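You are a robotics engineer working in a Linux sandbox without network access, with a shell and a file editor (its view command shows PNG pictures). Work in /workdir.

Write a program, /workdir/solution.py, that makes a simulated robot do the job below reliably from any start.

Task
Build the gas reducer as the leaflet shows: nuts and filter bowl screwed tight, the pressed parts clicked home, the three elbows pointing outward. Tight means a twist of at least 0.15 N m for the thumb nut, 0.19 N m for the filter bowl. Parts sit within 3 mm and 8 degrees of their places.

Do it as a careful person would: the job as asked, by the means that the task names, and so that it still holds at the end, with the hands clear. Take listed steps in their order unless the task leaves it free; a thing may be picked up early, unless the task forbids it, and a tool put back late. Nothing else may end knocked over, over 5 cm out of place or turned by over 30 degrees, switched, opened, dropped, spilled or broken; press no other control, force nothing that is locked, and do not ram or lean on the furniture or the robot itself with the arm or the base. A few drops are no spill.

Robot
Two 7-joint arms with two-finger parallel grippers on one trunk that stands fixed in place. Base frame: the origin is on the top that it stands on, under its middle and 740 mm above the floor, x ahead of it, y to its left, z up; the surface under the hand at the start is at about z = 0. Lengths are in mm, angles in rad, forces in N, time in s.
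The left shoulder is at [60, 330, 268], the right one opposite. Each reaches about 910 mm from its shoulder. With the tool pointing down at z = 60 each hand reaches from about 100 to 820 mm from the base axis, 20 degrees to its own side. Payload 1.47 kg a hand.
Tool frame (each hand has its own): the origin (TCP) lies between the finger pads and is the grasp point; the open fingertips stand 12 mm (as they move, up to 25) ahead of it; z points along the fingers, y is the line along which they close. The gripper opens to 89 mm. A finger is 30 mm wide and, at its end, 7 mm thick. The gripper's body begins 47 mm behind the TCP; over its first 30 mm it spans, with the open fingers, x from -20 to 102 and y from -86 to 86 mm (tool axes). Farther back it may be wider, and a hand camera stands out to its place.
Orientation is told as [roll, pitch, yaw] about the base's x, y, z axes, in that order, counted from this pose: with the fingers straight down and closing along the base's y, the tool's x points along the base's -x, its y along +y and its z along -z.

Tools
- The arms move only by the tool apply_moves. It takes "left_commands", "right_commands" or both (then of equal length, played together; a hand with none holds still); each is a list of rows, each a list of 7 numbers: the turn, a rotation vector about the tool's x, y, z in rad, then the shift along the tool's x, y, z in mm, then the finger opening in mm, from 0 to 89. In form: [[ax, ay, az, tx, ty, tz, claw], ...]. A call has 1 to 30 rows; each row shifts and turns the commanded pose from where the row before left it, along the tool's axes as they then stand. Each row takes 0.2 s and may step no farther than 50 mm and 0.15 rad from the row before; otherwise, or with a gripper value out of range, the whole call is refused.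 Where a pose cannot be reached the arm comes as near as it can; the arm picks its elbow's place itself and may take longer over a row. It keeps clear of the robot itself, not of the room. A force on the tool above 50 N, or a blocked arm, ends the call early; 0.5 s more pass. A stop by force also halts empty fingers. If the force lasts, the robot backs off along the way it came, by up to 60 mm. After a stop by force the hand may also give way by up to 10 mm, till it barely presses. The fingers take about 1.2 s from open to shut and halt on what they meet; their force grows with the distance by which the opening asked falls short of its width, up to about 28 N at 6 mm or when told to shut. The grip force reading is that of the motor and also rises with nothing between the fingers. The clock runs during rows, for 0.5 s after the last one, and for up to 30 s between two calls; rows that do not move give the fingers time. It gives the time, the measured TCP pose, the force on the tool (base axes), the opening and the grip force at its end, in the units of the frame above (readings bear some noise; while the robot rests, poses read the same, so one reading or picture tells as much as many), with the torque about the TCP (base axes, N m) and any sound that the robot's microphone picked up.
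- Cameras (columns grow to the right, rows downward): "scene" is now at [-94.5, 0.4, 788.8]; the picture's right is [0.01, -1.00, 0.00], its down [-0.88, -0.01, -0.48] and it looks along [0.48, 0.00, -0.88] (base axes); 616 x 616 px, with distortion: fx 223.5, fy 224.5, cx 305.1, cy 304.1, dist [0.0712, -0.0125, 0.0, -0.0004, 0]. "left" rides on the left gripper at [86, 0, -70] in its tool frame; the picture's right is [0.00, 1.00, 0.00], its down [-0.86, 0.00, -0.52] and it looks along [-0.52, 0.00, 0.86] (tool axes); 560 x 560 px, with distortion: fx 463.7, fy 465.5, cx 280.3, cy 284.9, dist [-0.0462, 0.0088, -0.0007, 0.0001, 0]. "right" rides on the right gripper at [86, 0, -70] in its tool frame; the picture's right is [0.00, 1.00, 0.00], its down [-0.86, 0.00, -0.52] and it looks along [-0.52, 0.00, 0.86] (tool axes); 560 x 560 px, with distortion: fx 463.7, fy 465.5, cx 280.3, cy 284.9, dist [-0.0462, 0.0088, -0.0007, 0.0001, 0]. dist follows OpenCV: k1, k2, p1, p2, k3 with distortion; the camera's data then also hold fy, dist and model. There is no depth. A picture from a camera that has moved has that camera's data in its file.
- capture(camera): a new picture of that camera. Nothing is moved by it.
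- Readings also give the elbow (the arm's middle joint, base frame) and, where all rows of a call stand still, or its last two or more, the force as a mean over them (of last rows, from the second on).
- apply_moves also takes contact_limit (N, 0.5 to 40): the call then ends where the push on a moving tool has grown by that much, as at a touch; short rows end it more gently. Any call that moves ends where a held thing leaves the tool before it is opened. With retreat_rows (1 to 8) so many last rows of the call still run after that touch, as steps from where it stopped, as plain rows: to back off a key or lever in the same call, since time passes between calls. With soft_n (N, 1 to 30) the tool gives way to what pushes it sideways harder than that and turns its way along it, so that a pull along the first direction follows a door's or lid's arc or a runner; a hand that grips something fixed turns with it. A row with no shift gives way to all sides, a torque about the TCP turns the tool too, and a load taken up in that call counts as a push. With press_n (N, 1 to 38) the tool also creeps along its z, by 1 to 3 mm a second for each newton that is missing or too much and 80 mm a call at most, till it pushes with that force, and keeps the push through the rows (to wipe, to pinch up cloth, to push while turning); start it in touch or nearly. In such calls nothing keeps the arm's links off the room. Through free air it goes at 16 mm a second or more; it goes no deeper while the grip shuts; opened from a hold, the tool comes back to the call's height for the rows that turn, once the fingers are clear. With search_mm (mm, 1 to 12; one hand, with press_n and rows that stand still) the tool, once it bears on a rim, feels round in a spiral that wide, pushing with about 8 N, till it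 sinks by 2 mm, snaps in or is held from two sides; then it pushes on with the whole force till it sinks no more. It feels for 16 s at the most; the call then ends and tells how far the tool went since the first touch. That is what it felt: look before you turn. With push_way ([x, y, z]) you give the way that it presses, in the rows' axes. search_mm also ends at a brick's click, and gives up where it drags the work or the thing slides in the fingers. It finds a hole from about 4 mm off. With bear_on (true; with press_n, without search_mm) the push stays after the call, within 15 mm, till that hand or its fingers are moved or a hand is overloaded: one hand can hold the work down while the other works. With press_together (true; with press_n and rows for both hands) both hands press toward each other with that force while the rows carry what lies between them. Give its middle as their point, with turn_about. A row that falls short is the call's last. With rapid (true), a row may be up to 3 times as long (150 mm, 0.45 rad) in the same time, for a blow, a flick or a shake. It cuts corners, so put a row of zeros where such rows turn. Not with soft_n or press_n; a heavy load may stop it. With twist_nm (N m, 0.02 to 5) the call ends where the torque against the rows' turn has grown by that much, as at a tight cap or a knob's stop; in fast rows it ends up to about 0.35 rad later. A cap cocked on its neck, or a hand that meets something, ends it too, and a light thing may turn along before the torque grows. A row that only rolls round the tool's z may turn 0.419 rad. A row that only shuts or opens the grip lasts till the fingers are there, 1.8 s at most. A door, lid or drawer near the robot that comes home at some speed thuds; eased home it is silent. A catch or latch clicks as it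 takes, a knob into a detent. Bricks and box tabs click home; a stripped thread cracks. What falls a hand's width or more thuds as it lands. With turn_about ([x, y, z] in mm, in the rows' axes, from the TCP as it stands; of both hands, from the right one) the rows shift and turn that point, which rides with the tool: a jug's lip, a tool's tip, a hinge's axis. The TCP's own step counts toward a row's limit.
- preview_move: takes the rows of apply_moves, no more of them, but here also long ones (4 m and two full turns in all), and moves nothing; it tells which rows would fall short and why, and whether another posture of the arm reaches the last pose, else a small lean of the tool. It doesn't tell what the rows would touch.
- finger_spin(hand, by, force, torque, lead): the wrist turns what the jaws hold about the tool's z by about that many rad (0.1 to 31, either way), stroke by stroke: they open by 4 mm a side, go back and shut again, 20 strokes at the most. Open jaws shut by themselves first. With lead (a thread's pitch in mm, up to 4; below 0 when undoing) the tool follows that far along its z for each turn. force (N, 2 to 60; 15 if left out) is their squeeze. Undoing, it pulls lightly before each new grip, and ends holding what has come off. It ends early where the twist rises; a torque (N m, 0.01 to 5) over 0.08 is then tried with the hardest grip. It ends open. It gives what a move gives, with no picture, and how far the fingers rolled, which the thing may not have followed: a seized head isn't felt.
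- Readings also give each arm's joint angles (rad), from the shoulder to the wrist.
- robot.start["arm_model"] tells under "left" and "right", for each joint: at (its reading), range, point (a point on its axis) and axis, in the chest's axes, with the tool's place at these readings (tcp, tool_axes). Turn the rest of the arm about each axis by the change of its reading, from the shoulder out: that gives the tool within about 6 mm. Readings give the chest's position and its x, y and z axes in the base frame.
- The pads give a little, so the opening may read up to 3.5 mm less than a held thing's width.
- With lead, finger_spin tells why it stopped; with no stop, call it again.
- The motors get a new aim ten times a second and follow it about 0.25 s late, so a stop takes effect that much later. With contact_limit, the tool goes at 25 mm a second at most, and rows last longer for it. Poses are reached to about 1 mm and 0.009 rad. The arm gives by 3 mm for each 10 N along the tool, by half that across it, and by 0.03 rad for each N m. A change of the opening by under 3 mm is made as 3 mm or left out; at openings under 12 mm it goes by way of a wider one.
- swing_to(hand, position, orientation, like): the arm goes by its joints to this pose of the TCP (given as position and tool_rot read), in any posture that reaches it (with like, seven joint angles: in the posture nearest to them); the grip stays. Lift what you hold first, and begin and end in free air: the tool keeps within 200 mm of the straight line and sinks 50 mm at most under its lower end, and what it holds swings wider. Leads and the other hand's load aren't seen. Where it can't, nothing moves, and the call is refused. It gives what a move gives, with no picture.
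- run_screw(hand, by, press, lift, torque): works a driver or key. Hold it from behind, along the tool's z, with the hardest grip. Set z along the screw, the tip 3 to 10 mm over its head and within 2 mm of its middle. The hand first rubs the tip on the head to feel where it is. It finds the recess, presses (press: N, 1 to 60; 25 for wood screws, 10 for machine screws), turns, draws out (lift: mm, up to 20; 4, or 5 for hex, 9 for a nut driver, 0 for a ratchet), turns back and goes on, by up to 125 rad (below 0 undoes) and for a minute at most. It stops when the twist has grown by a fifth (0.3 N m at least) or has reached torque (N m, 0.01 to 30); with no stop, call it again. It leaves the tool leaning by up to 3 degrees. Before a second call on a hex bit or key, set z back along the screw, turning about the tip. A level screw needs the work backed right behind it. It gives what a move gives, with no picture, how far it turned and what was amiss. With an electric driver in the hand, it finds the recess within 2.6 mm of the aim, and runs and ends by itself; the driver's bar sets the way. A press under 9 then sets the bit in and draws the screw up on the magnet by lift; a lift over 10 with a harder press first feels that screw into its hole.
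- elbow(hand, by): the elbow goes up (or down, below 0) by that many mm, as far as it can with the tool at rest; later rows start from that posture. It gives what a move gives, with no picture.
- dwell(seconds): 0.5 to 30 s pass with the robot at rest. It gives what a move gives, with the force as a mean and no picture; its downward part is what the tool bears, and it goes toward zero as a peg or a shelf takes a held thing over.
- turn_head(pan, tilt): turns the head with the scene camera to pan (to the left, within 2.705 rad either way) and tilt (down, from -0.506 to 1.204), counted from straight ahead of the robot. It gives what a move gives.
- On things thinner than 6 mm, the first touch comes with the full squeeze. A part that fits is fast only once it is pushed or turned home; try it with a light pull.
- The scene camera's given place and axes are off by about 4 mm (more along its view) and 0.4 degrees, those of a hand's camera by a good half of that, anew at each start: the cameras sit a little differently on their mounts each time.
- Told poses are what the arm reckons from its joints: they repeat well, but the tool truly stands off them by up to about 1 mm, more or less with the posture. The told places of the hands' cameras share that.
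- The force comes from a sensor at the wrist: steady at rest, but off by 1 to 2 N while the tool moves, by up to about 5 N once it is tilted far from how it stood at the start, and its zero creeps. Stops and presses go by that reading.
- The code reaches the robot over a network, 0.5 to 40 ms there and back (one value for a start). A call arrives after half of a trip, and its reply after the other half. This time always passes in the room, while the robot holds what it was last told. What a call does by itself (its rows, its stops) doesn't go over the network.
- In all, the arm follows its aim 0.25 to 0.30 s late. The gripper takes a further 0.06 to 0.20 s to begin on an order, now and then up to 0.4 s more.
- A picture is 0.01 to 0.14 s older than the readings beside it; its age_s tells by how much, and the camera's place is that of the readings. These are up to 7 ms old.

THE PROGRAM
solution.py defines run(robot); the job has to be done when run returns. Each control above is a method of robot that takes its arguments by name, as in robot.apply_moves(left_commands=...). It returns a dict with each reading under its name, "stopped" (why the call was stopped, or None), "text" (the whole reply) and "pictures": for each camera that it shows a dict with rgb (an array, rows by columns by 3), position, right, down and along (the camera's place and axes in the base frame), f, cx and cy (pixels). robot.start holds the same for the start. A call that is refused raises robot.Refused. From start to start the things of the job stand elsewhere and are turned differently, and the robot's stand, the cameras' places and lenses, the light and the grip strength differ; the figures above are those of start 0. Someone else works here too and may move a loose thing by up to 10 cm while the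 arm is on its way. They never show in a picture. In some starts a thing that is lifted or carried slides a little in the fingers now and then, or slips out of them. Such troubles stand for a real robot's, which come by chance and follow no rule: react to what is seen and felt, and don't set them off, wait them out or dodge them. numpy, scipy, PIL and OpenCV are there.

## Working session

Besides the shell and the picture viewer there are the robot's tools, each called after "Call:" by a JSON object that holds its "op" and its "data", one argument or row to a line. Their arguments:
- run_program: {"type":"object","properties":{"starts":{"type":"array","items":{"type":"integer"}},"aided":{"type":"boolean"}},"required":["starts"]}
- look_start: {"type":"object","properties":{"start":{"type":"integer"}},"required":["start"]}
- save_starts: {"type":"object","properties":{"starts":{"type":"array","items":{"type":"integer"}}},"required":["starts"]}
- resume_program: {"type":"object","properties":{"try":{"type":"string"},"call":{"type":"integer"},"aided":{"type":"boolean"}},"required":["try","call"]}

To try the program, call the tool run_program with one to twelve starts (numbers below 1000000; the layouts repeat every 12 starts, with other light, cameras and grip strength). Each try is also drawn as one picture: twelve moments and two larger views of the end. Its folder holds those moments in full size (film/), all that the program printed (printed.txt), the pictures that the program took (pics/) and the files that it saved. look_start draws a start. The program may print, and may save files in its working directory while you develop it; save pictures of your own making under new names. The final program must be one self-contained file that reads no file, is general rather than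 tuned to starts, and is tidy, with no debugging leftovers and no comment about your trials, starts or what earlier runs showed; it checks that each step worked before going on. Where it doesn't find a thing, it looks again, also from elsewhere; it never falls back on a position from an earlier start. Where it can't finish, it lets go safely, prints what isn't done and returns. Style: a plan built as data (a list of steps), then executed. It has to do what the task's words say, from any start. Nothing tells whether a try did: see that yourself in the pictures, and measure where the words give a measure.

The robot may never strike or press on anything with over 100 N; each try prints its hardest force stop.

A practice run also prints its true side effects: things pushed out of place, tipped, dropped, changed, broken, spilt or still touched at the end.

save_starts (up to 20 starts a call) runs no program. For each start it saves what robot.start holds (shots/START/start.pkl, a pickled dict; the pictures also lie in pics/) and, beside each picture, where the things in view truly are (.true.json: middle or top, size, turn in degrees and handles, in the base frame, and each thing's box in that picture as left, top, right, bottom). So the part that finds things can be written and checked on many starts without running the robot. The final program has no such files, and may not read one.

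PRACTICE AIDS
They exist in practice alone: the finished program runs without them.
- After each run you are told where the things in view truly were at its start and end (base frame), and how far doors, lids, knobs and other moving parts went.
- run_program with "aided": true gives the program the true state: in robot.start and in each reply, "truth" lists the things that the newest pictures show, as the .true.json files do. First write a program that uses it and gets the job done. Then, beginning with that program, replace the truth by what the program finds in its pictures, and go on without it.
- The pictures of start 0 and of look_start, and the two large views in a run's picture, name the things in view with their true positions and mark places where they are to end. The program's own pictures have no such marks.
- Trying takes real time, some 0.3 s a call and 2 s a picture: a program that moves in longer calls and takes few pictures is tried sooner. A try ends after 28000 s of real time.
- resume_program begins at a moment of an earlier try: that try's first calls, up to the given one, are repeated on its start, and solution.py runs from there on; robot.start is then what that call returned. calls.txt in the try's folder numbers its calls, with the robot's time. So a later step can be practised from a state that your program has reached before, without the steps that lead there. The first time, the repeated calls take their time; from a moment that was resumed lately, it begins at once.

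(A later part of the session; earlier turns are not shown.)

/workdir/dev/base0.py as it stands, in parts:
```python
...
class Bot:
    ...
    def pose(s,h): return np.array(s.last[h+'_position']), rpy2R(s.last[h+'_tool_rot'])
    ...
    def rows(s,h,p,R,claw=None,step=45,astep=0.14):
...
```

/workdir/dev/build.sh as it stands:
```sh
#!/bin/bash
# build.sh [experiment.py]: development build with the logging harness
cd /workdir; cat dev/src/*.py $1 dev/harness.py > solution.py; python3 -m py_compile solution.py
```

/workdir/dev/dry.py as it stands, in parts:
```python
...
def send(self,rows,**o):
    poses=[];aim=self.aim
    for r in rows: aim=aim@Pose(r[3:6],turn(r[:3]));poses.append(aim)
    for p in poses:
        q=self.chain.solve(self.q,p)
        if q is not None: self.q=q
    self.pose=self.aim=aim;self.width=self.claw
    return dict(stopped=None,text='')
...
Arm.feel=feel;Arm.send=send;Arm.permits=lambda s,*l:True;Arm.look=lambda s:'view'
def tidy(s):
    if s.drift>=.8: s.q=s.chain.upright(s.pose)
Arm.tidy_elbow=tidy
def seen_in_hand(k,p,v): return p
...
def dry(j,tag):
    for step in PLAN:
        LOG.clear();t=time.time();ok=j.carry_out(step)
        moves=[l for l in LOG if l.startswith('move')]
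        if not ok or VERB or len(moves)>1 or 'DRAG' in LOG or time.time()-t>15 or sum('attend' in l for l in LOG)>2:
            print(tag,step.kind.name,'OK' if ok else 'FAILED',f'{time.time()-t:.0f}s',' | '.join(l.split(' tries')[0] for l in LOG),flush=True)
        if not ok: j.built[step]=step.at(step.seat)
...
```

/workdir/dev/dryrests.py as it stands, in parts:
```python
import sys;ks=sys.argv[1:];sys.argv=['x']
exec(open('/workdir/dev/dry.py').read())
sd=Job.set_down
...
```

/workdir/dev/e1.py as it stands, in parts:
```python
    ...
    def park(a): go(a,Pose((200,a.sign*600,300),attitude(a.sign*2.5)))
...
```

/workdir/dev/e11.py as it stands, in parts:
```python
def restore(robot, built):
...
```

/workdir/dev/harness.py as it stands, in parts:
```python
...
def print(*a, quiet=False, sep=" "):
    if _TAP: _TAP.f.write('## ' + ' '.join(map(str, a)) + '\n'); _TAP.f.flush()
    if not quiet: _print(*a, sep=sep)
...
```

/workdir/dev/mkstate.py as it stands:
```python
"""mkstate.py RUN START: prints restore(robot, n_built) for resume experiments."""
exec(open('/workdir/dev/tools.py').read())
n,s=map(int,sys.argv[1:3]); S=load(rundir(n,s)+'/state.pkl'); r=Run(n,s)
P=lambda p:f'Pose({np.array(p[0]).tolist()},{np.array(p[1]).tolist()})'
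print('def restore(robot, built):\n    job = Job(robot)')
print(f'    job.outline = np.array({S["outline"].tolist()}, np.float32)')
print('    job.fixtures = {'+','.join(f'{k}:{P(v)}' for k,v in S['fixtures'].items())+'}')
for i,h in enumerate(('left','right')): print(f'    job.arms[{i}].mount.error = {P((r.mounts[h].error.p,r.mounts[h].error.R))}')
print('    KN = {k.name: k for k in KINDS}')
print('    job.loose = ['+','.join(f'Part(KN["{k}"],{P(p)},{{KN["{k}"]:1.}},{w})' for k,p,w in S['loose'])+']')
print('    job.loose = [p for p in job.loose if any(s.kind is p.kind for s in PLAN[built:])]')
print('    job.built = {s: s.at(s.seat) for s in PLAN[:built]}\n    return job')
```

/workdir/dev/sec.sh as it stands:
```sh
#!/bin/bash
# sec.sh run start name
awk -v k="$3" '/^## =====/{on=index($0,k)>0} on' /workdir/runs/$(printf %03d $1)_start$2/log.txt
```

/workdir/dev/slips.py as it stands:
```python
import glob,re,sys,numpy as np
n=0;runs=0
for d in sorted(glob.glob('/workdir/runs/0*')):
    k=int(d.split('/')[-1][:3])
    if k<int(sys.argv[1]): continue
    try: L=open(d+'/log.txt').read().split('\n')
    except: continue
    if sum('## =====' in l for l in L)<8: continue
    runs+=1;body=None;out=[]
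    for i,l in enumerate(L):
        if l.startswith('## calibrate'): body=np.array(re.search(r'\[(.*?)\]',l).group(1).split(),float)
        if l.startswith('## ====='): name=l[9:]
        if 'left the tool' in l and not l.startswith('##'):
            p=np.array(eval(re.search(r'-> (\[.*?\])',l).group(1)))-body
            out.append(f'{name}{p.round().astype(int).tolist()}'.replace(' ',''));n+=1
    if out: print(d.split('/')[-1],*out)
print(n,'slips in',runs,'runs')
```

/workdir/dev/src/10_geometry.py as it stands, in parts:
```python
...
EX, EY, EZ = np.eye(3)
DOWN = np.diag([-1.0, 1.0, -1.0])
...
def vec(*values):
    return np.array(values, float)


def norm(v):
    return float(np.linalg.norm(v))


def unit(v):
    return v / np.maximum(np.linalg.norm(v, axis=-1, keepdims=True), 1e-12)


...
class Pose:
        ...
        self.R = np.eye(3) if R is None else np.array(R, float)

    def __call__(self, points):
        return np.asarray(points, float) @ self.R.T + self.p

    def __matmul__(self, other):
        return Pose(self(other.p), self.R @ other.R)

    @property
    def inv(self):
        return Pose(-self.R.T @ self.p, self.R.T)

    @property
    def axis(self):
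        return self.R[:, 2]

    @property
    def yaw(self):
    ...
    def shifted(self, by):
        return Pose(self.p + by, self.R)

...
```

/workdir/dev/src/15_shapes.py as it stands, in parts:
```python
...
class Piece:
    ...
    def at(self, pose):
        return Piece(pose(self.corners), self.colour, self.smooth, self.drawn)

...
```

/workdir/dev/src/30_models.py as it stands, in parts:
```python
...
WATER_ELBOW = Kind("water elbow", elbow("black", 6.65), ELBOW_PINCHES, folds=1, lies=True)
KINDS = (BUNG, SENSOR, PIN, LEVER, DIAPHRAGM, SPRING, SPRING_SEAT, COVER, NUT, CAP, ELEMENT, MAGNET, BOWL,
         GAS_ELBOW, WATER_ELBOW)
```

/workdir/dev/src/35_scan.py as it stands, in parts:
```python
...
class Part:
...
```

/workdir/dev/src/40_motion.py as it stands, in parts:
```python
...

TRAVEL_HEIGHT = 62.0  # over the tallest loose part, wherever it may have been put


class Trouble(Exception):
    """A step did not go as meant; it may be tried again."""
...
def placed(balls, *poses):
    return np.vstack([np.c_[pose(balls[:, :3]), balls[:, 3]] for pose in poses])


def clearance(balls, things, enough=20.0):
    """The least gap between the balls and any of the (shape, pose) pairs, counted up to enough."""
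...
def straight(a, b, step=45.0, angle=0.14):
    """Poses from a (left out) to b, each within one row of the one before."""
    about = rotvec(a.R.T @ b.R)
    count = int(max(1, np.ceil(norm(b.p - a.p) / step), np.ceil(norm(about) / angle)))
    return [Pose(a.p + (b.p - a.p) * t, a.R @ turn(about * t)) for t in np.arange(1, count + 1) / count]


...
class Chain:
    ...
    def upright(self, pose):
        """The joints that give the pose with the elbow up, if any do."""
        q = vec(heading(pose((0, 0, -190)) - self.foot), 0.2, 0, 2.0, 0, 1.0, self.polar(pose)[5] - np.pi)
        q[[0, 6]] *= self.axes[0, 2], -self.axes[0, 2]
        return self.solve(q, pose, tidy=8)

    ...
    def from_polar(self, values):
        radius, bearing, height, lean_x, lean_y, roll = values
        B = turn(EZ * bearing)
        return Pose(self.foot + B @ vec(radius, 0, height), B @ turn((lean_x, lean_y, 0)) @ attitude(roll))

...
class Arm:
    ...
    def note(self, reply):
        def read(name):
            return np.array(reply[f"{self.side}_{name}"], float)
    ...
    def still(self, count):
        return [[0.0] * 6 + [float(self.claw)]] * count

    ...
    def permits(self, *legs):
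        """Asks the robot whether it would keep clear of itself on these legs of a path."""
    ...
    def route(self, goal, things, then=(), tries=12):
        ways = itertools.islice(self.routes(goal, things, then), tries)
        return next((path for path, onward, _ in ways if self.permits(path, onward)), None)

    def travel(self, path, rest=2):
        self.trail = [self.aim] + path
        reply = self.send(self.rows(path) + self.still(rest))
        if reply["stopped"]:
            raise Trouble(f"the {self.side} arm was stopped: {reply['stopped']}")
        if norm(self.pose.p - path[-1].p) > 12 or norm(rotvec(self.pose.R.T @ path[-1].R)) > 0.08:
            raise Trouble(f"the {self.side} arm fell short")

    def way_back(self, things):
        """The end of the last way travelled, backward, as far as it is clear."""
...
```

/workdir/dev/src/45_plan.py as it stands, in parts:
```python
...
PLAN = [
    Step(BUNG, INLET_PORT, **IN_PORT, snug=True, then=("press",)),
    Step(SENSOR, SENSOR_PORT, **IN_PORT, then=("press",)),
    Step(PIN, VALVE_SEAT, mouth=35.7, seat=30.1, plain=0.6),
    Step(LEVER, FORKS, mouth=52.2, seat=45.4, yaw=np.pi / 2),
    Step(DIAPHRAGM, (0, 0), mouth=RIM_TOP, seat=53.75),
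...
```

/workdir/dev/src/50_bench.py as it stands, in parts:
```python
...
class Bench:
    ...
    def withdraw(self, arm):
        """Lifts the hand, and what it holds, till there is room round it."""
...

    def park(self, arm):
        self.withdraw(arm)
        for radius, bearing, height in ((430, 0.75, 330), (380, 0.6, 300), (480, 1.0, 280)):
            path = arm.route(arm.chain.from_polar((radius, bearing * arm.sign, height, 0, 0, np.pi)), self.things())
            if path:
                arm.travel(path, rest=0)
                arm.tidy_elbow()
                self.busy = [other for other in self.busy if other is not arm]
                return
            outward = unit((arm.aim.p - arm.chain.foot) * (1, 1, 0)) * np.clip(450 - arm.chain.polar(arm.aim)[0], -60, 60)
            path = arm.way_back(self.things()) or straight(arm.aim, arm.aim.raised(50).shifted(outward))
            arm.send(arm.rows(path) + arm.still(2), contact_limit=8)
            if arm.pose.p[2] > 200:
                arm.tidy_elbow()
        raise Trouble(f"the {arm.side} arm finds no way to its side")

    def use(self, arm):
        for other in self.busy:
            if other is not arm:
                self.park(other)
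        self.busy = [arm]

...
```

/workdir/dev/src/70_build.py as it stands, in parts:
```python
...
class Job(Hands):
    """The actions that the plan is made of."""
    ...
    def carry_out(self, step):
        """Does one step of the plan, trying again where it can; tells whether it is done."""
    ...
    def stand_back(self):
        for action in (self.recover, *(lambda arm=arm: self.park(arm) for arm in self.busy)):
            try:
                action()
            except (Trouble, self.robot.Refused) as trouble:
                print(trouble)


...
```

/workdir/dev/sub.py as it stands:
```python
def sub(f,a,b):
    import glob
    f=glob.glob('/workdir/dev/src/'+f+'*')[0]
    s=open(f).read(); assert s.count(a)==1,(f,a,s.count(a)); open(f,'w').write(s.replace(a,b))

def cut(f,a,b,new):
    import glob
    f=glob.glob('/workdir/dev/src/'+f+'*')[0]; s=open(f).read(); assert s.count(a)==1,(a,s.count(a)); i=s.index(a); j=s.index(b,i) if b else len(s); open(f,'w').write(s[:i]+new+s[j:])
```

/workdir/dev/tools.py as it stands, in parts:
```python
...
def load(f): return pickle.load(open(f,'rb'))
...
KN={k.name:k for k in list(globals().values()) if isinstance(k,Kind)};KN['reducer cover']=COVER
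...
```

```bash
cd /workdir && python3 - <<'E'
import glob,re,numpy as np
for d in sorted(glob.glob('runs/03[014]_*')):
    Q=[]
    for l in open(d+'/log.txt'):
        m=re.search(r' q(\[[-0-9.,]*\])',l)
        if m: Q.append(eval(m.group(1)))
    Q=np.array(Q); print(d[5:],'q6<.2:',(Q[:,5]<.2).sum(),'min',Q[:,5].min(),' |q5|>1.5:',(abs(Q[:,4])>1.5).sum(),'>2.2:',(abs(Q[:,4])>2.2).sum(), 'noway',open(d+'/log.txt').read().count('finds no way'))
import pickle
S=pickle.load(open('runs/034_start75/state.pkl','rb'));print(S['start']['arm_model']['right']['range'])
E
```

```text
030_start48 q6<.2: 7 min -0.3  |q5|>1.5: 6 >2.2: 5 noway 0
030_start50 q6<.2: 0 min 0.4  |q5|>1.5: 13 >2.2: 5 noway 0
030_start51 q6<.2: 7 min -0.6  |q5|>1.5: 6 >2.2: 5 noway 0
030_start52 q6<.2: 0 min 0.2  |q5|>1.5: 19 >2.2: 6 noway 0
030_start54 q6<.2: 4 min 0.0  |q5|>1.5: 10 >2.2: 2 noway 0
030_start55 q6<.2: 0 min 0.4  |q5|>1.5: 0 >2.2: 0 noway 0
030_start56 q6<.2: 0 min 0.3  |q5|>1.5: 14 >2.2: 5 noway 0
030_start57 q6<.2: 1 min 0.1  |q5|>1.5: 24 >2.2: 7 noway 0
030_start58 q6<.2: 3 min 0.1  |q5|>1.5: 7 >2.2: 0 noway 0
030_start69 q6<.2: 5 min -0.1  |q5|>1.5: 2 >2.2: 0 noway 0
031_start0 q6<.2: 5 min 0.0  |q5|>1.5: 31 >2.2: 11 noway 0
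031_start1 q6<.2: 0 min 0.2  |q5|>1.5: 11 >2.2: 5 noway 0
031_start2 q6<.2: 0 min 0.4  |q5|>1.5: 12 >2.2: 5 noway 0
031_start3 q6<.2: 14 min -0.5  |q5|>1.5: 16 >2.2: 5 noway 0
031_start4 q6<.2: 15 min -1.2  |q5|>1.5: 8 >2.2: 6 noway 0
031_start5 q6<.2: 0 min 0.2  |q5|>1.5: 22 >2.2: 2 noway 0
031_start6 q6<.2: 31 min -1.4  |q5|>1.5: 28 >2.2: 5 noway 1
031_start7 q6<.2: 0 min 0.4  |q5|>1.5: 17 >2.2: 0 noway 0
031_start8 q6<.2: 8 min -0.4  |q5|>1.5: 20 >2.2: 16 noway 0
031_start9 q6<.2: 15 min -1.3  |q5|>1.5: 52 >2.2: 10 noway 0
034_start72 q6<.2: 0 min 0.3  |q5|>1.5: 36 >2.2: 14 noway 0
034_start73 q6<.2: 2 min 0.1  |q5|>1.5: 16 >2.2: 5 noway 0
034_start74 q6<.2: 0 min 0.4  |q5|>1.5: 17 >2.2: 7 noway 0
034_start75 q6<.2: 46 min -1.7  |q5|>1.5: 60 >2.2: 46 noway 14
034_start76 q6<.2: 15 min -1.0  |q5|>1.5: 44 >2.2: 19 noway 0
034_start77 q6<.2: 2 min 0.1  |q5|>1.5: 28 >2.2: 2 noway 0
034_start78 q6<.2: 3 min 0.0  |q5|>1.5: 17 >2.2: 5 noway 0
034_start79 q6<.2: 0 min 0.2  |q5|>1.5: 15 >2.2: 0 noway 0
034_start80 q6<.2: 5 min -0.2  |q5|>1.5: 23 >2.2: 2 noway 0
034_start81 q6<.2: 0 min 0.2  |q5|>1.5: 12 >2.2: 0 noway 26
[[-3.05433, 3.05433], [-2.02458, 2.05949], [-3.05433, 3.05433], [-0.05236, 3.15905], [-3.05433, 3.05433], [-1.65806, 3.10669], [-3.05433, 3.05433]]
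```

```bash
cd /workdir && cat > dev/brief.sh <<'E'
#!/bin/bash
# brief.sh run start name [from-line [count]]: only the notes of a part's section
/workdir/dev/sec.sh "$1" "$2" "$3" | awk '/^[0-9]+ /{n=$1} /^##/{print n, substr($0,4,210)}' | grep -v '^[0-9]* \(body\|hold\|relaxed\|pushed\|pressed\)' | tail -n +${4:-1} | head -${5:-60}
E
chmod +x dev/brief.sh; dev/brief.sh 34 79 diaphragm 1 30; echo; dev/brief.sh 34 74 "adjuster cap" 1 26; echo; dev/brief.sh 34 78 cover 1 50
```

```text
 ===== diaphragm
297 seen diaphragm[293. 415.]1
299 move left yaw -2.36 tilt -0.3 open 30.7 to [345. 100.  54.] yaw -2.62 tries 1 price 4.6 effort 0.1 sprawl 0.03 0.0
301 there [-0.31 -0.06  0.  ] 0.82 0.93
304 there [0.5  0.17 0.  ] 0.63 0.78
304 between [292.86 414.13  10.35] up [-0. -0.  1.] off [-1.19  0.11 -0.21]
305 width 0.1
308 diaphragm: the diaphragm slipped out of the fingers
308 ===== diaphragm
311 seen diaphragm[289. 306.]-1 cover[545. 422.]1? filter bowl[219. 233.]-0 filter element[201.  89.]1? spring seat[428. 310.]1 thumb nut[482.  31.]1?
314 seen diaphragm[290. 307.]-1 filter bowl[219. 234.]-0 spring seat[428. 310.]1? filter element[199.  85.]1? ring magnet[154. 301.]1?
330 fallen [288. 304.  36.] [288.73 306.52  12.77] [-0.54  0.18 -0.82] 0.64 0.27 0.94
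330 settled 0.64 0.63
330 no move 0
330 no move 0
330 no move 0
330 no move 0
336 there [ 0.46 -0.82  0.  ] 0.77 0.75
336 nudge left 80 False [340.27 272.72  18.23] -4.45 [ 0.  0. -1.] [-12.42  46.36   0.  ]
344 seen diaphragm[287. 319.]-1 filter bowl[219. 234.]-0 main spring[424. 549.]1? filter element[201.  89.]1? spring seat[428. 310.]1 ring magnet[153. 300.]1 water elbow[544. 395.]0?
347 seen diaphragm[287. 320.]-1 filter bowl[218. 233.]-0? ring magnet[153. 300.]1?
367 fallen [284. 324.  12.] [286.28 319.11  10.46] [-0.53 -0.06 -0.84] 0.68 0.263 0.93
367 settled 0.68 0.61
367 no move 0
367 no move 0
367 no move 0
367 no move 0
372 there [-0.48  0.81  0.  ] 0.59 0.8
372 nudge right 80 False [319.67 269.76  50.17] -3.4 [ 0.  0. -1.] [-46.36  12.42   0.  ]
380 seen cover[544. 423.]1? diaphragm[246. 327.]-1 filter bowl[217. 235.]-0 main spring[422. 549.]1 spring seat[426. 311.]1 ring magnet[152. 301.]1 filter element[198.  87.]1?

 ===== adjuster cap
1010 seen filter bowl[519. 276.]-0? adjuster cap[460. 180.]1
1012 move left yaw -3.67 tilt 0.0 open 34.7 to [345.   0. 105.] yaw -3.67 tries 1 price 2.6 effort 0.0 sprawl 0.02 0.01
1014 there [-0.27  0.39  0.  ] 0.86 0.79
1017 there [-0.08 -0.09  0.  ] 0.85 0.56
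1017 between [460.02 180.41   6.48] up [-0. -0.  1.] off [-0.94  0.08 -0.3 ]
1018 width -0.1
1021 INJECT adjuster cap bring 4 7 [ -1.  -1. 154.]
1021 adjuster cap: slip over its place
1024 measure 1 [0.02 0.02 5.06] [0.   0.04] yaw 0.0 0.24 508
1027 measure 2 [-0.04  0.    2.63] [0.05 0.08] yaw 0.0 0.25 857
1030 measure 3 [-0.06 -0.02  2.59] [0.   0.02] yaw -0.0 0.23 1210
1030 adjuster cap: the adjuster cap does not show in its place
1030 ===== adjuster cap
1033 seen gas elbow[ 398. -217.]0 water elbow[ 437. -149.]0 filter element[210. 131.]1 ring magnet[197.  31.]1 adjuster cap[414.  31.]0
1036 seen filter bowl[520. 276.]-0 water elbow[ 437. -149.]0 filter element[211. 131.]1? ring magnet[192.  30.]1?
1052 fallen [404.  28.  40.] [396.49  24.51  46.54] [-0.99  0.01  0.13] 0.79 0.119 0.52
1052 settled 0.79 0.61
1052 no move 0
1052 no move 0
1052 no move 0
1052 no move 0
1052 no move 0
1052 adjuster cap: the adjuster cap cannot be reached from above
1052 ===== adjuster cap
1055 seen gas elbow[ 398. -217.]0 water elbow[ 436. -148.]0 filter element[210. 131.]1 ring magnet[196.  32.]1 adjuster cap[413.  32.]0

 ===== cover
554 seen cover[328. 413.]1
556 move left yaw -2.8 tilt 0.0 open 51.4 to [345.  -0.  60.] yaw -3.93 tries 1 price 2.5 effort 0.0 sprawl 0.09 0.08
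558 there [-0.14 -0.31  0.  ] 0.66 0.95
561 there [ 0.02 -0.06  0.  ] 0.54 0.87
561 between [328.01 412.48  26.72] up [-0.  0.  1.] off [-0.11 -0.46 -0.57]
562 width 0.1
565 INJECT cover bring 12 14 [ -2.   0. 156.]
565 cover: slip over its place
568 measure 1 [ 0.53 -0.77  0.14] [-0.45  1.23] yaw 0.1 0.27 3796
571 measure 2 [ 0.53 -0.6   0.09] [-0.26  0.42] yaw -0.5 0.26 6834
574 measure 3 [ 0.02 -0.44 -0.97] [ 0.07 -0.28] yaw -0.0 0.27 9840
574 cover: the cover does not show in its place
574 ===== cover
577 seen filter bowl[479. 122.]-0? water elbow[ 350. -292.]0 water elbow[ 384. -364.]0? thumb nut[ 417. -286.]1 thumb nut[ 426. -230.]1 thumb nut[134.  -1.]1 filter element[444.  29.]1
580 seen filter bowl[482. 119.]-0 filter element[357. 211.]1 ring magnet[522. 263.]1 thumb nut[407.  77.]0
596 fallen [404.  52.  56.] [404.19  58.91  67.3 ] [-0.81 -0.1   0.58] 0.58 0.16 0.45
596 fallen [412.  56.  32.] [404.18  58.91  67.3 ] [-0.81 -0.1   0.58] 0.58 0.16 0.45
596 fallen [392.  44.  84.] [404.23  58.94  67.22] [-0.81 -0.1   0.58] 0.58 0.16 0.45
596 fallen [388.  64.  32.] [404.19  58.91  67.3 ] [-0.1   0.81  0.58] 0.58 0.16 0.45
596 fallen [464. 104.  48.] [491.12 115.4   58.91] [-0.63  0.77 -0.11] 0.32 0.033 0.06
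596 fallen [424.  36.  48.] [404.18  58.9   67.32] [-0.81 -0.1   0.58] 0.58 0.16 0.45
596 settled 0.58 0.1
596 no move 0
596 no move 0
596 no move 0
599 there [0.67 0.35 0.  ] 0.54 -0.04
599 cover: the cover is no longer where it was
599 ===== cover
602 seen filter bowl[482. 120.]-0 filter element[357. 212.]1 thumb nut[ 426. -229.]1 thumb nut[ 416. -285.]1? thumb nut[ 520. -306.]1?
605 seen filter element[356. 211.]1? thumb nut[134.  -1.]1
621 fallen [404.  56.  56.] [404.13  59.57  67.8 ] [-0.81 -0.1   0.58] 0.57 0.161 0.44
621 fallen [412.  56.  32.] [404.11  59.56  67.78] [-0.1   0.81  0.58] 0.57 0.161 0.44
621 fallen [392.  44.  84.] [404.09  59.54  67.79] [-0.81 -0.1   0.58] 0.57 0.161 0.44
621 fallen [388.  64.  32.] [404.14  59.6   67.85] [-0.1   0.81  0.58] 0.57 0.161 0.44
621 fallen [420.  36.  48.] [404.12  59.57  67.78] [-0.81 -0.1   0.58] 0.57 0.161 0.44
621 fallen [464. 104.  48.] [472.41 115.01  52.35] [-0.29  0.95  0.07] 0.28 0.052 0.06
624 seen filter bowl[481. 119.]-0 ring magnet[522. 263.]1?
627 seen filter bowl[481. 120.]-0 filter element[356. 213.]1 thumb nut[134.  -0.]1? ring magnet[521. 264.]1 filter element[440.  44.]1
630 seen filter bowl[481. 120.]-0 filter element[185.  -5.]0?
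633 seen filter bowl[481. 120.]-0 filter element[357. 213.]1 ring magnet[522. 264.]1 thumb nut[406.  79.]0
636 seen filter bowl[482. 119.]-0? water elbow[ 350. -292.]0 water elbow[ 385. -364.]0? thumb nut[ 521. -307.]1 thumb nut[ 417. -287.]1 adjuster cap[ 518. -362.]1? thumb nut[ 427. -230.]1 gas elbow[401. 128.]0?
639 seen filter element[355. 212.]1 thumb nut[134.  -1.]1
642 seen filter bowl[482. 120.]-0 filter element[357. 213.]1? ring magnet[523. 264.]1
645 seen filter element[356. 212.]1 ring magnet[522. 264.]1
648 seen filter bowl[482. 119.]-0 thumb nut[ 418. -286.]1 thumb nut[ 521. -306.]1 thumb nut[ 427. -229.]1 water elbow[ 346. -288.]0? water elbow[ 388. -368.]-1?
651 seen thumb nut[134.  -1.]1
656 seen water elbow[ 385. -364.]0 water elbow[ 350. -292.]0 thumb nut[ 428. -230.]1 thumb nut[ 418. -286.]1 thumb nut[ 521. -307.]1 adjuster cap[ 518. -362.]1
659 seen gas elbow[ 189. -399.]0 water elbow[ 350. -293.]0 water elbow[ 384. -365.]0 thumb nut[ 417. -288.]1?
662 seen filter bowl[482. 119.]-0 filter element[358. 212.]1 ring magnet[523. 263.]1 thumb nut[391.  74.]0
```

```bash
cd /workdir && python3 dev/slips.py 34; cat > dev/ctx.py <<'E'
import sys,re
run,st,pat=sys.argv[1:4]; n=int(sys.argv[4]) if len(sys.argv)>4 else 6
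L=open(f'/workdir/runs/{int(run):03d}_start{st}/log.txt').read().split('\n')
out=[];c=''
for l in L:
    if l[:1].isdigit(): c=l.split()[0]
    if l.startswith('##') and not l.startswith(('## body','## seen','## no move','## relaxed','## there','## settled','## fallen')): out.append(c+' '+l[3:170])
    elif 'left the tool' in l: out.append(c+' LEFT '+re.search(r'-> (\[.*?\] \[.*?\])',l).group(1)+' '+re.search(r'stopped in row \d+',l).group(0)+' of '+re.search(r':\((\d+)',l).group(1))
for i,l in enumerate(out):
    if re.search(pat,l): print('\n'.join(out[max(0,i-n):i+1]));print('--')
E
for s in 74 75 76 80; do echo "#### $s"; python3 dev/ctx.py 34 $s "slipped out" 4; done
```

```text
034_start74 thumbnut[-5,263,94] thumbnut[13,319,143]
034_start75 filterbowl[145,317,97] filterbowl[134,317,97]
034_start76 valvelever[-71,163,155] springseat[54,-241,95] springseat[49,-173,135] thumbnut[-79,-309,143] thumbnut[25,-169,90] thumbnut[144,-436,33] thumbnut[89,-418,144] gaselbow[-177,-1,91]
034_start77 thumbnut[-39,39,117]
034_start78 gaselbow[-170,-205,94]
034_start79 temperaturesensor[67,-177,95] diaphragm[25,92,161]
034_start80 valvelever[-172,-63,91] valvelever[-105,-55,155] springseat[73,-121,134] thumbnut[18,-321,94]
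034_start81 gaselbow[42,-334,108]
21 slips in 10 runs
#### 74
812 flip 0.78 0.51
812 between [340.57 249.47   9.2 ] up [-1.   -0.02 -0.01] off [ 0.36 -0.   -0.07]
813 width -1.6
814 LEFT [339.6,262.6,94.0] [-0.01,1.071,1.571] stopped in row 4 of 4
814 thumb nut: the thumb nut slipped out of the fingers
--
847 flip 0.78 0.51
847 between [315.43 290.31   7.96] up [-0.99 -0.13 -0.01] off [ 0.55 -0.15 -0.24]
848 width -1.6
851 LEFT [358.3,318.6,143.1] [0.475,0.255,1.445] stopped in row 12 of 24
851 thumb nut: the thumb nut slipped out of the fingers
--
#### 75
871 flip 0.72 0.44
871 between [471.57 416.62  18.52] up [-1.    0.01  0.01] off [-0.67 -0.11 -0.31]
872 width -0.3
873 LEFT [490.8,416.6,98.2] [0.002,-0.597,3.117] stopped in row 4 of 4
873 filter bowl: the filter bowl slipped out of the fingers
--
899 flip 0.7 0.6
899 between [480.23 416.79  18.21] up [-1.    0.05 -0.  ] off [-0.11  0.99 -0.09]
900 width 0.0
901 LEFT [479.7,416.5,98.0] [0.002,0.007,-1.614] stopped in row 4 of 4
901 filter bowl: the filter bowl slipped out of the fingers
--
#### 76
541 flip 0.87 0.52
541 between [397.38 -41.35   6.44] up [-0. -0.  1.] off [-0.87 -0.14  0.12]
542 width -0.1
543 LEFT [398.7,-41.2,95.3] [0.0,-0.005,-3.141] stopped in row 4 of 4
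543 spring seat: the spring seat slipped out of the fingers
--
572 flip 0.82 0.45
572 between [ 375.56 -115.9     6.23] up [0. 0. 1.] off [-0.7  -0.25  0.01]
573 width -0.1
576 LEFT [393.2,27.3,135.1] [-0.002,0.007,1.83] stopped in row 5 of 13
576 spring seat: the spring seat slipped out of the fingers
--
757 flip 0.8 0.49
757 between [ 479.84 -250.07    9.1 ] up [-1.   -0.01 -0.01] off [ 0.22  0.58 -0.6 ]
758 width -1.7
761 LEFT [265.4,-108.8,142.9] [0.182,0.145,2.698] stopped in row 15 of 24
761 thumb nut: the thumb nut slipped out of the fingers
--
980 flip 0.84 0.48
980 between [369.75  32.06   6.17] up [ 0. -0.  1.] off [-0.05 -0.04 -0.59]
981 width -1.7
982 LEFT [370.0,30.7,90.5] [0.0,0.0,-2.882] stopped in row 4 of 4
982 thumb nut: the thumb nut slipped out of the fingers
--
1055 flip 0.77 0.66
1055 between [ 482.04 -249.4     6.6 ] up [ 0. -0. -1.] off [-0.05 -0.08  0.69]
1056 width -0.4
1059 LEFT [433.2,-218.2,144.6] [-0.11,0.953,3.002] stopped in row 4 of 19
1059 thumb nut: the thumb nut slipped out of the fingers
--
1661 flip 0.71 0.31
1661 between [164.73 216.     7.62] up [-0.14  0.99  0.01] off [-0.33  0.19 -0.02]
1662 width 0.1
1663 LEFT [167.9,198.9,91.6] [-0.003,1.079,-1.404] stopped in row 4 of 4
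1663 gas elbow: the gas elbow slipped out of the fingers
--
#### 80
399 flip 0.72 0.73
399 between [163.82 135.75   2.69] up [-0.01 -0.02  1.  ] off [ 0.05 -0.36 -0.06]
400 width 0.6
401 LEFT [173.3,136.6,91.8] [0.002,0.003,-3.142] stopped in row 4 of 4
401 valve lever: the valve lever slipped out of the fingers
--
439 flip 0.75 0.76
439 between [165.14 134.09   3.73] up [-0. -0.  1.] off [-0.03  0.1  -0.01]
440 width 1.0
443 LEFT [240.3,144.4,155.8] [0.005,0.408,0.588] stopped in row 8 of 21
443 valve lever: the valve lever slipped out of the fingers
--
746 flip 0.87 0.49
746 between [449.88 -29.15   6.57] up [ 0. -0.  1.] off [0.04 0.81 0.51]
747 width -0.1
750 LEFT [418.6,78.4,135.2] [0.004,0.005,3.142] stopped in row 5 of 11
750 spring seat: the spring seat slipped out of the fingers
--
985 move left yaw -3.14 tilt 0.0 open 34.1 to [384. 162.  71.] yaw -3.14 tries 1 price 2.1 effort 0.0 sprawl 0.22 0.14
990 between [ 363.29 -121.52    6.06] up [-0. -0.  1.] off [0.   0.13 0.21]
991 width -1.7
992 LEFT [363.3,-121.4,94.7] [0.002,-0.005,-3.142] stopped in row 4 of 4
992 thumb nut: the thumb nut slipped out of the fingers
--
```

```bash
cd /workdir && n=$(grep -n "slipped out of the fingers over its place" runs/034_start77/log.txt | cut -d: -f1); sed -n "$((n-14)),$((n+1))p" runs/034_start77/log.txt | cut -c1-300; tail -n +$n runs/034_start77/log.txt | grep '^##' | grep -v '^## \(seen\|body\|no move\)' | cut -c1-150 | head -40; python3 - <<'E'
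import pickle
S=pickle.load(open('/workdir/runs/034_start77/shots.pkl','rb'))
seen=[]
for i,s in enumerate(S):
    for t in s['truth'] or []:
        if t['name']=='thumb nut':
            k=tuple(round(x/3) for x in t['centre'])
            if k not in seen: seen.append(k); print(i,s['n'],[round(x) for x in t['centre']])
E
```

```text
1125 t2560.2 apply_moves {'right':(8,[-0.05,-0.19,0.52,-4.61,0.3,64.19],34.1)} -> [166.2,101.5,89.5] [0.002,0.003,-2.096] [1.2,-0.4,-1.4] [0.07,0.15,0.03] 34.0 0.0 q[0.8,0.2,0.6,2.3,-0.1,0.7,0.4] 
1126 tNone capture {'camera':'right'} -> #251 
## there [-0.16  0.33  0.  ] 0.84 0.84
1127 t2561.2 apply_moves {'right':(1,[0.0,-0.0,-0.0,0.23,-0.47,9.88],34.1)} -> [165.1,101.5,79.6] [-0.003,-0.004,-2.096] [1.5,-0.2,-1.4] [0.04,0.19,0.02] 34.0 0.2 q[0.8,0.2,0.6,2.3,-0.2,0.7,0.4] 
1128 t2564.4 apply_moves {'right':(5,[0.0,0.0,0.0,0.0,0.0,50.43],34.1),'contact_limit':6} -> [165.4,101.6,29.4] [-0.005,-0.002,-2.096] [1.3,-0.3,-1.4] [0.06,0.17,0.02] 34.0 0.1 q[0.8,0.3,0.5,2.3,-0.3,0.5,0.5] 
1129 tNone capture {'camera':'right'} -> #252 
## flip 0.83 0.46
## there [-0.33 -0.26  0.  ] 0.88 0.88
## between [165.64 101.66   6.5 ] up [0. 0. 1.] off [-0.54 -0.35  0.22]
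1130 t2566.8 apply_moves {'right':(3,[0.0,0.0,0.0,0.0,0.0,0.0],12.100000000000001)} -> [165.5,101.6,29.4] [-0.005,-0.002,-2.096] [1.3,-0.4,-1.3] [0.05,0.18,0.02] 19.6 21.7 q[0.8,0.3,0.5,2.3,-0.3,0.5,0.5] 
## width -0.5
1131 t2568.2 apply_moves {'right':(4,[-0.01,0.0,-0.0,0.44,0.01,-64.79],12.100000000000001)} -> [165.8,102.0,94.4] [0.002,-0.005,-2.096] [1.4,-0.3,-1.8] [0.06,0.18,0.02] 19.6 21.6 q[0.8,0.2,0.6,2.3,-0.1,0.7,0.4] 
1132 tNone preview_move {'right':(5,[0.0,-0.0,0.0,101.78,103.21,-7.04],12.100000000000001)} ->  every row is in reach
1133 t2569.4 apply_moves {'right':(7,[0.0,-0.0,0.0,101.74,103.21,-23.74],12.100000000000001)} -> [306.3,138.5,117.7] [-0.002,-0.009,-2.091] [1.7,-0.6,-1.8] [0.07,0.21,0.02] 11.5 0.0 q[0.7,0.4,0.5,1.9,-0.2,0.9,0.2] stopped in row 5 (right hand): the held thing left the tool; the commanded pose is now
## thumb nut: the thumb nut slipped out of the fingers over its place
1134 t2570.3 apply_moves {'right':(1,[0.0,0.0,0.0,-0.05,-0.01,-5.65],12.100000000000001)} -> [306.2,137.9,123.4] [0.0,-0.005,-2.091] [1.3,-0.4,-1.8] [0.08,0.17,0.02] 11.5 0.0 q[0.6,0.4,0.5,1.9,-0.2,0.9,0.2] 
## thumb nut: the thumb nut slipped out of the fingers over its place
## measure 1 [ 0.02 -0.08  3.93] [-0.02 -0.11] yaw 0.0 0.21 526
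## measure 2 [-0.72  1.01 -0.64] [-11.88   5.27] yaw -0.7 0.27 863
## measure 3 [-0.   -0.47 -2.23] [8.96 3.97] yaw 0.4 0.27 1237
## thumb nut: the thumb nut does not show in its place
## ===== thumb nut
## fallen [244. 128.  12.] [239.11 128.43   7.56] [0.01 0.   1.  ] 0.83 0.213 0.82
## settled 0.83 0.79
## move right yaw 0.0 tilt 0.0 open 34.1 to [306. 139.  72.] yaw -0.78 tries 1 price 10.5 effort 0.5 sprawl 0.28 0.27
## there [ 0.15 -0.38  0.  ] 0.81 0.79
## flip 0.82 0.53
## there [-0.19  0.08  0.  ] 0.87 0.73
## between [239.39 128.17   6.32] up [ 0. -0.  1.] off [ 0.62 -0.52  0.41]
## width -0.5
## hold [-0.1  -0.25  0.38] [ 0.    0.12 -0.  ] 0.9
## hold [-0.88 -0.24  1.05] [ 0.01 -0.32  0.  ] 0.92
## touch True [ 0.06 -0.21 -0.61]
## search [ 0.04  0.07 -1.05] ): it sank and bears again, or is held from two sides; the com
## relaxed [ 0.04  0.07 -1.05] [0.2 0.5 0.2]
## measure 1 [ 0.06 -0.04  5.6 ] [ 0.08 -0.14] yaw -45.5 0.82 463
## spun [0.36 0.32 3.96] 18.5 None
## spun [ 0.26 -0.08 -0.34] 18.5 None
## spun [-0.04  0.12 -1.14] 2.199 the twist at the wrist rose to the torque asked for
## spun [0.06 0.02 0.16] 0.017 the twist at the wrist rose to the torque asked for
## measure 1 [-0.08  0.01  0.05] [0.08 0.12] yaw -45.5 0.87 470
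## ===== thumb nut
## thumb nut: no thumb nut is to be seen
## ===== thumb nut
## thumb nut: no thumb nut is to be seen
## ===== thumb nut
## thumb nut: no thumb nut is to be seen
## ===== thumb nut
## thumb nut: no thumb nut is to be seen
## ===== thumb nut
## fallen [ 56. -28.   8.] [ 52.51 -25.21   8.87] [-1.    0.02 -0.01] 0.72 0.167 0.34
## settled 0.72 0.71
## thumb nut: the thumb nut cannot be reached from above
## ===== thumb nut
## thumb nut: no thumb nut is to be seen
## FAILED thumb nut
0 7 [513, -201, 7]
0 7 [185, 72, 7]
0 7 [435, -71, 7]
0 7 [357, -295, 7]
172 790 [52, -25, 9]
188 852 [383, 139, 95]
189 859 [384, 139, 79]
191 874 [384, 139, 73]
209 944 [437, -154, 9]
222 998 [308, 62, 97]
223 1005 [306, 61, 79]
225 1020 [306, 61, 73]
239 1076 [165, 105, 75]
240 1084 [166, 102, 7]
253 1136 [239, 128, 7]
269 1198 [305, 139, 95]
270 1205 [306, 139, 79]
272 1220 [306, 139, 73]
```

View /workdir/runs/034_start77/film.png

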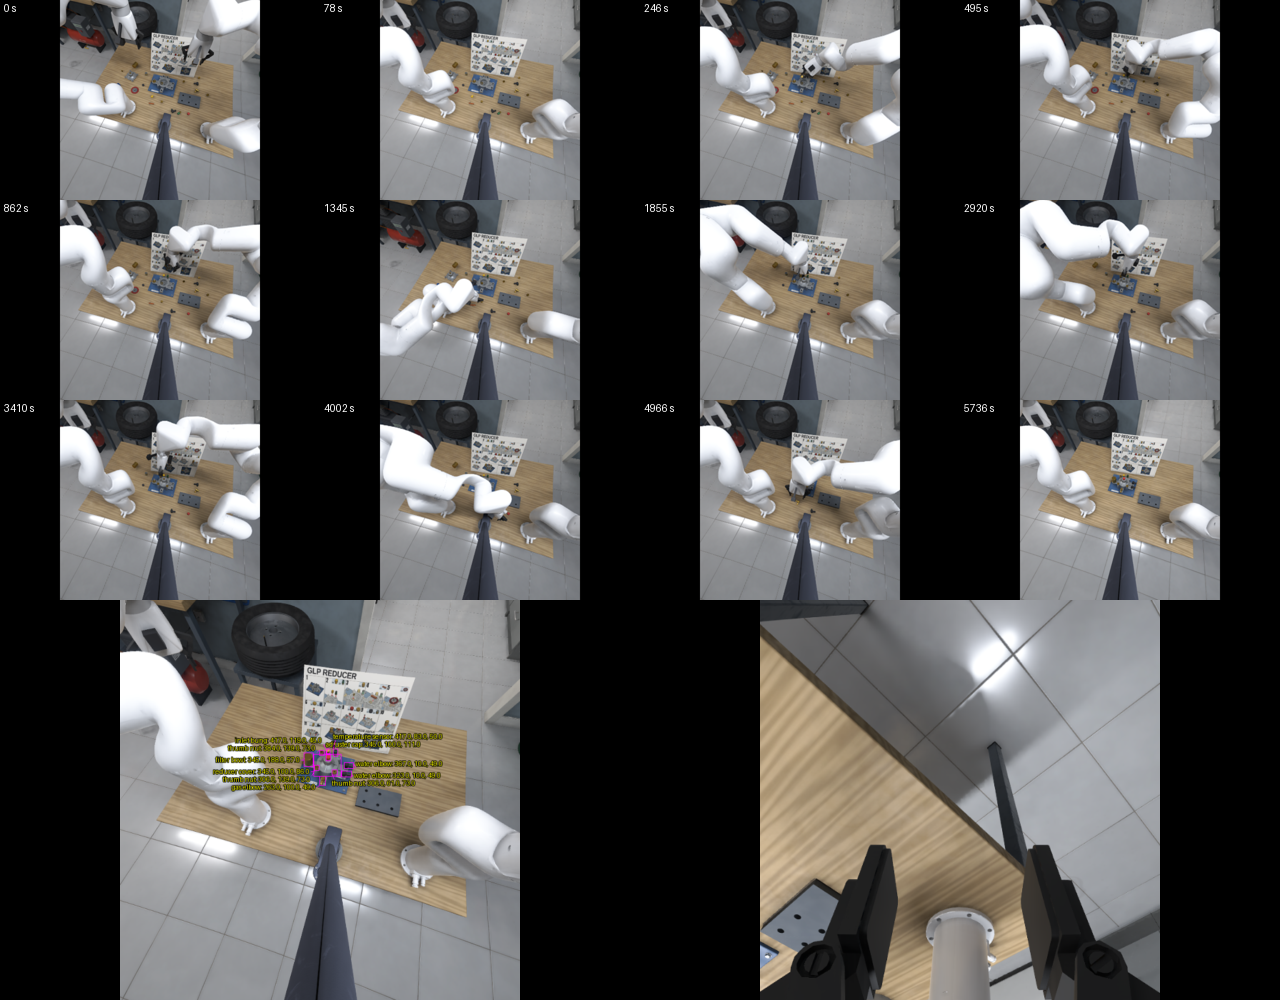

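```bash
cd /workdir && python3 - <<'E'
exec(open('dev/sub.py').read())
cut('50','    def park(self, arm):','    def use(self, arm):','''    def park(self, arm):
        """Brings the arm to its own side with the elbow up, backing out of a tight place first where it has to."""
        self.withdraw(arm)
        for radius, bearing, height in ((430, 0.75, 330), (380, 0.6, 300), (480, 1.0, 280)) * 2:
            home, things = arm.chain.from_polar((radius, bearing * arm.sign, height, 0, 0, np.pi)), self.things()
            path = arm.route(home, things)
            if path:
                arm.travel(path, rest=0)
            if arm.pose.p[2] > SWING_HEIGHT and (arm.drift > 0.8 or not path):
                arm.swing(home)
            if norm(arm.pose.p - home.p) < 15:
                self.busy = [other for other in self.busy if other is not arm]
                return
            arm.send(arm.rows(arm.way_back(things) or arm.way_out(things)) + arm.still(2), contact_limit=8)
        raise Trouble(f"the {arm.side} arm finds no way to its side")

''')
cut('40','    @property\n    def drift(self):',None,'''    def way_out(self, things):
        """A short straight way toward the open room ahead of the arm."""
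        ahead, outline = unit(vec(400, 0.6 * self.chain.foot[1], 350) - self.aim.p), self.outline()
        room = clearance(placed(outline, self.aim), things, 10) - 1
        for way in (ahead, unit(ahead + EZ), EX, EZ):
            path = straight(self.aim, self.aim.shifted(90 * way), 15)
            if clearance(placed(outline, *path), things, 10) > room and self.permits(path):
                return path
        return []

    @property
    def drift(self):
        """How far the joints have strayed from the posture with the elbow up and the wrist bent down."""
        like = self.chain.upright(self.pose)
        return 0.0 if like is None else np.abs(like - self.q)[:3].max() + 2 * (self.q[5] < -0.3)

    def swing(self, goal):
        """Goes by its joints to the goal and into that posture, if the robot finds a way."""
        angles = Rotation.from_matrix(goal.R @ DOWN).as_euler("xyz")
        with suppress(self.robot.Refused):
            self.note(self.robot.swing_to(hand=self.side, position=goal.p.tolist(), orientation=angles.tolist(),
                                          like=self.chain.upright(goal).tolist()))


''')
sub('40','''wherever it may have been put
''','''wherever it may have been put
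SWING_HEIGHT = 240.0  # from here up the arm may go by its joints
''')
s=open('dev/dry.py').read()
s=s.replace('''def tidy(s):
    if s.drift>=.8: s.q=s.chain.upright(s.pose)
Arm.tidy_elbow=tidy''','''def _sw(s,g): s.pose=s.aim=g;s.q=s.chain.upright(g)
Arm.swing=_sw''')
open('dev/dry.py','w').write(s)
E
cat dev/src/00_head.py; grep -n "tidy_elbow" dev/src/*.py; python3 dev/slips.py 15 | tr ' ' '\n' | grep '\[' | sed 's/\[.*//' | sort | uniq -c | sort -rn
```

```text
"""Builds the gas reducer as its leaflet shows."""

import copy
import itertools
from dataclasses import dataclass, field, replace
from functools import cached_property, lru_cache, partial

import cv2
import numpy as np
from scipy import ndimage
from scipy.spatial import ConvexHull, cKDTree
from scipy.spatial.transform import Rotation

     15 thumbnut
      6 gaselbow
      5 valvelever
      4 waterelbow
      4 filterbowl
      3 springseat
      2 cover
      1 temperaturesensor
      1 inletbung
      1 diaphragm
      1 adjustercap
```

```bash
cd /workdir && sed -i 's/^from dataclasses import/from contextlib import suppress\nfrom dataclasses import/' dev/src/00_head.py && python3 dev/slips.py 15 | grep -v "^03[14]" ; cat > /tmp/mk.py <<'E'
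import pickle,sys,numpy as np
n,s=map(int,sys.argv[1:3]); d=f'/workdir/runs/{n:03d}_start{s}'; S=pickle.load(open(d+'/state.pkl','rb')); sh=pickle.load(open(d+'/shots.pkl','rb'))
M={x['cam']:x['mount'] for x in sh if 'mount' in x}
P=lambda p:f'Pose({np.array(p[0]).tolist()},{np.array(p[1]).tolist()})'
print('def restore(robot, built):\n    job = Job(robot)')
print(f'    job.outline = np.array({S["outline"].tolist()}, np.float32)')
print('    job.fixtures = {'+','.join(f'{k}:{P(v)}' for k,v in S['fixtures'].items())+'}')
for i,h in enumerate(('left','right')): print(f'    job.arms[{i}].mount.error = {P(M[h])}')
print('    KN = {k.name: k for k in KINDS}')
print('    job.loose = ['+','.join(f'Part(KN["{k}"],{P(p)},{{KN["{k}"]:1.}},{w})' for k,p,w in S['loose'])+']')
print('    job.loose = [p for p in job.loose if any(s.kind is p.kind for s in PLAN[built:])]')
print('    job.built = {s: s.at(s.seat) for s in PLAN[:built]}\n    return job')
E
cp /tmp/mk.py dev/mkstate.py; python3 dev/mkstate.py 34 75 > dev/e15.py; cat >> dev/e15.py <<'E'
def run(robot):
    job = restore(robot, 15); job.loose = []; job.upset.add(WATER_ELBOW); job.busy=[job.arms[1]]
    job.park(job.arms[1]); print(job.arms[1].q)
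    for step in PLAN[15:]: print(job.carry_out(step))
    job.stand_back()
E
dev/build.sh dev/e15.py
```

```text
023_start24 valvelever[-57,130,151]
023_start29 filterbowl[14,83,135]
023_start30 valvelever[-178,-96,97] thumbnut[175,-305,90]
028_start39 thumbnut[22,-178,94]
028_start41 cover[36,255,157] waterelbow[112,-287,143]
028_start43 adjustercap[6,-149,155]
028_start45 waterelbow[109,-193,96]
030_start51 gaselbow[-144,-9,166] waterelbow[77,-158,143]
030_start58 thumbnut[97,-197,94]
030_start69 cover[118,291,157] thumbnut[55,30,118]
43 slips in 51 runs
```

Call:
{"op": "resume_program", "data": {
  "try": "034_start75",
  "call": 1099,
  "aided": true
}}

```text
start 75: the program ran to its end; ended at 4049 s after 703 calls; force stops 5, the hardest at 68 N; side effects: none; picture: runs/035_start75/film.png
truly, at the start (base frame, mm): valve pin middle [387.0, 286.0, 7.0], turned -27.0 degrees; valve lever middle [175.0, 300.0, 4.0], turned 175.0 degrees; main spring middle [466.0, 154.0, 15.0], turned 151.0 degrees; spring seat middle [337.0, 313.0, 7.0], turned -76.0 degrees; reducer cover middle [358.0, 522.0, 27.0], turned -62.0 degrees; filter element middle [368.0, 387.0, 13.0], turned 39.0 degrees; ring magnet middle [435.0, 313.0, 5.0], turned -144.0 degrees; thumb nut middle [363.0, -229.0, 7.0], turned -166.0 degrees; thumb nut middle [368.0, -79.0, 7.0], turned 166.0 degrees; thumb nut middle [347.0, -312.0, 7.0], turned 166.0 degrees; thumb nut middle [372.0, -130.0, 7.0], turned -100.0 degrees; adjuster cap middle [477.0, 51.0, 7.0], turned 84.0 degrees; filter bowl middle [472.0, 421.0, 19.0], turned 179.0 degrees; water elbow middle [147.0, -139.0, 9.0], turned -121.0 degrees; water elbow middle [439.0, -77.0, 9.0], turned -119.0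 degrees; gas elbow middle [160.0, 91.0, 8.0], turned 50.0 degrees
truly, at the end (base frame, mm): reducer cover middle [345.0, 100.0, 86.0], turned -90.0 degrees; thumb nut middle [306.0, 139.0, 73.0], turned 170.0 degrees; thumb nut middle [384.0, 139.0, 73.0], turned 159.0 degrees; thumb nut middle [384.0, 61.0, 73.0], turned 160.0 degrees; thumb nut middle [306.0, 61.0, 73.0], turned -112.0 degrees; adjuster cap middle [345.0, 100.0, 111.0], turned 95.0 degrees; filter bowl middle [345.0, 188.0, 57.0], turned -46.0 degrees; water elbow middle [323.0, 10.0, 49.0], turned -89.0 degrees; water elbow middle [367.0, 10.0, 49.0], turned -89.0 degrees; gas elbow middle [263.0, 100.0, 49.0], turned -91.0 degrees; temperature sensor middle [417.0, 83.0, 50.0], turned -161.0 degrees; inlet bung middle [417.0, 119.0, 45.0], turned 5.0 degrees
[-0.81 -0.17  0.05  1.93  0.01  1.38 -0.01]
filter bowl: no filter bowl is to be seen
filter bowl: the left arm was stopped: stopped in row 4 (left hand): the force on the tool passed its limit at 52 N (the readings are from after the stop); the commanded pose is now the measured one
filter bowl: the left arm was stopped: stopped in row 3 (left hand): the force on the tool passed its limit at 60 N (the readings are from after the stop); the commanded pose is now the measured one
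filter bowl: the left arm was stopped: stopped in row 5 (left hand): the force on the tool passed its limit at 62 N (the readings are from after the stop); the commanded pose is now the measured one
filter bowl: the right arm was stopped: stopped in row 3 (right hand): the force on the tool passed its limit at 50 N (the readings are from after the stop); the commanded pose is now the measured one
filter bowl: no filter bowl is to be seen
False
True
True
water elbow: the water elbow is no longer where it was
True
real 1321s, in calls 1105s, pictures 163
```

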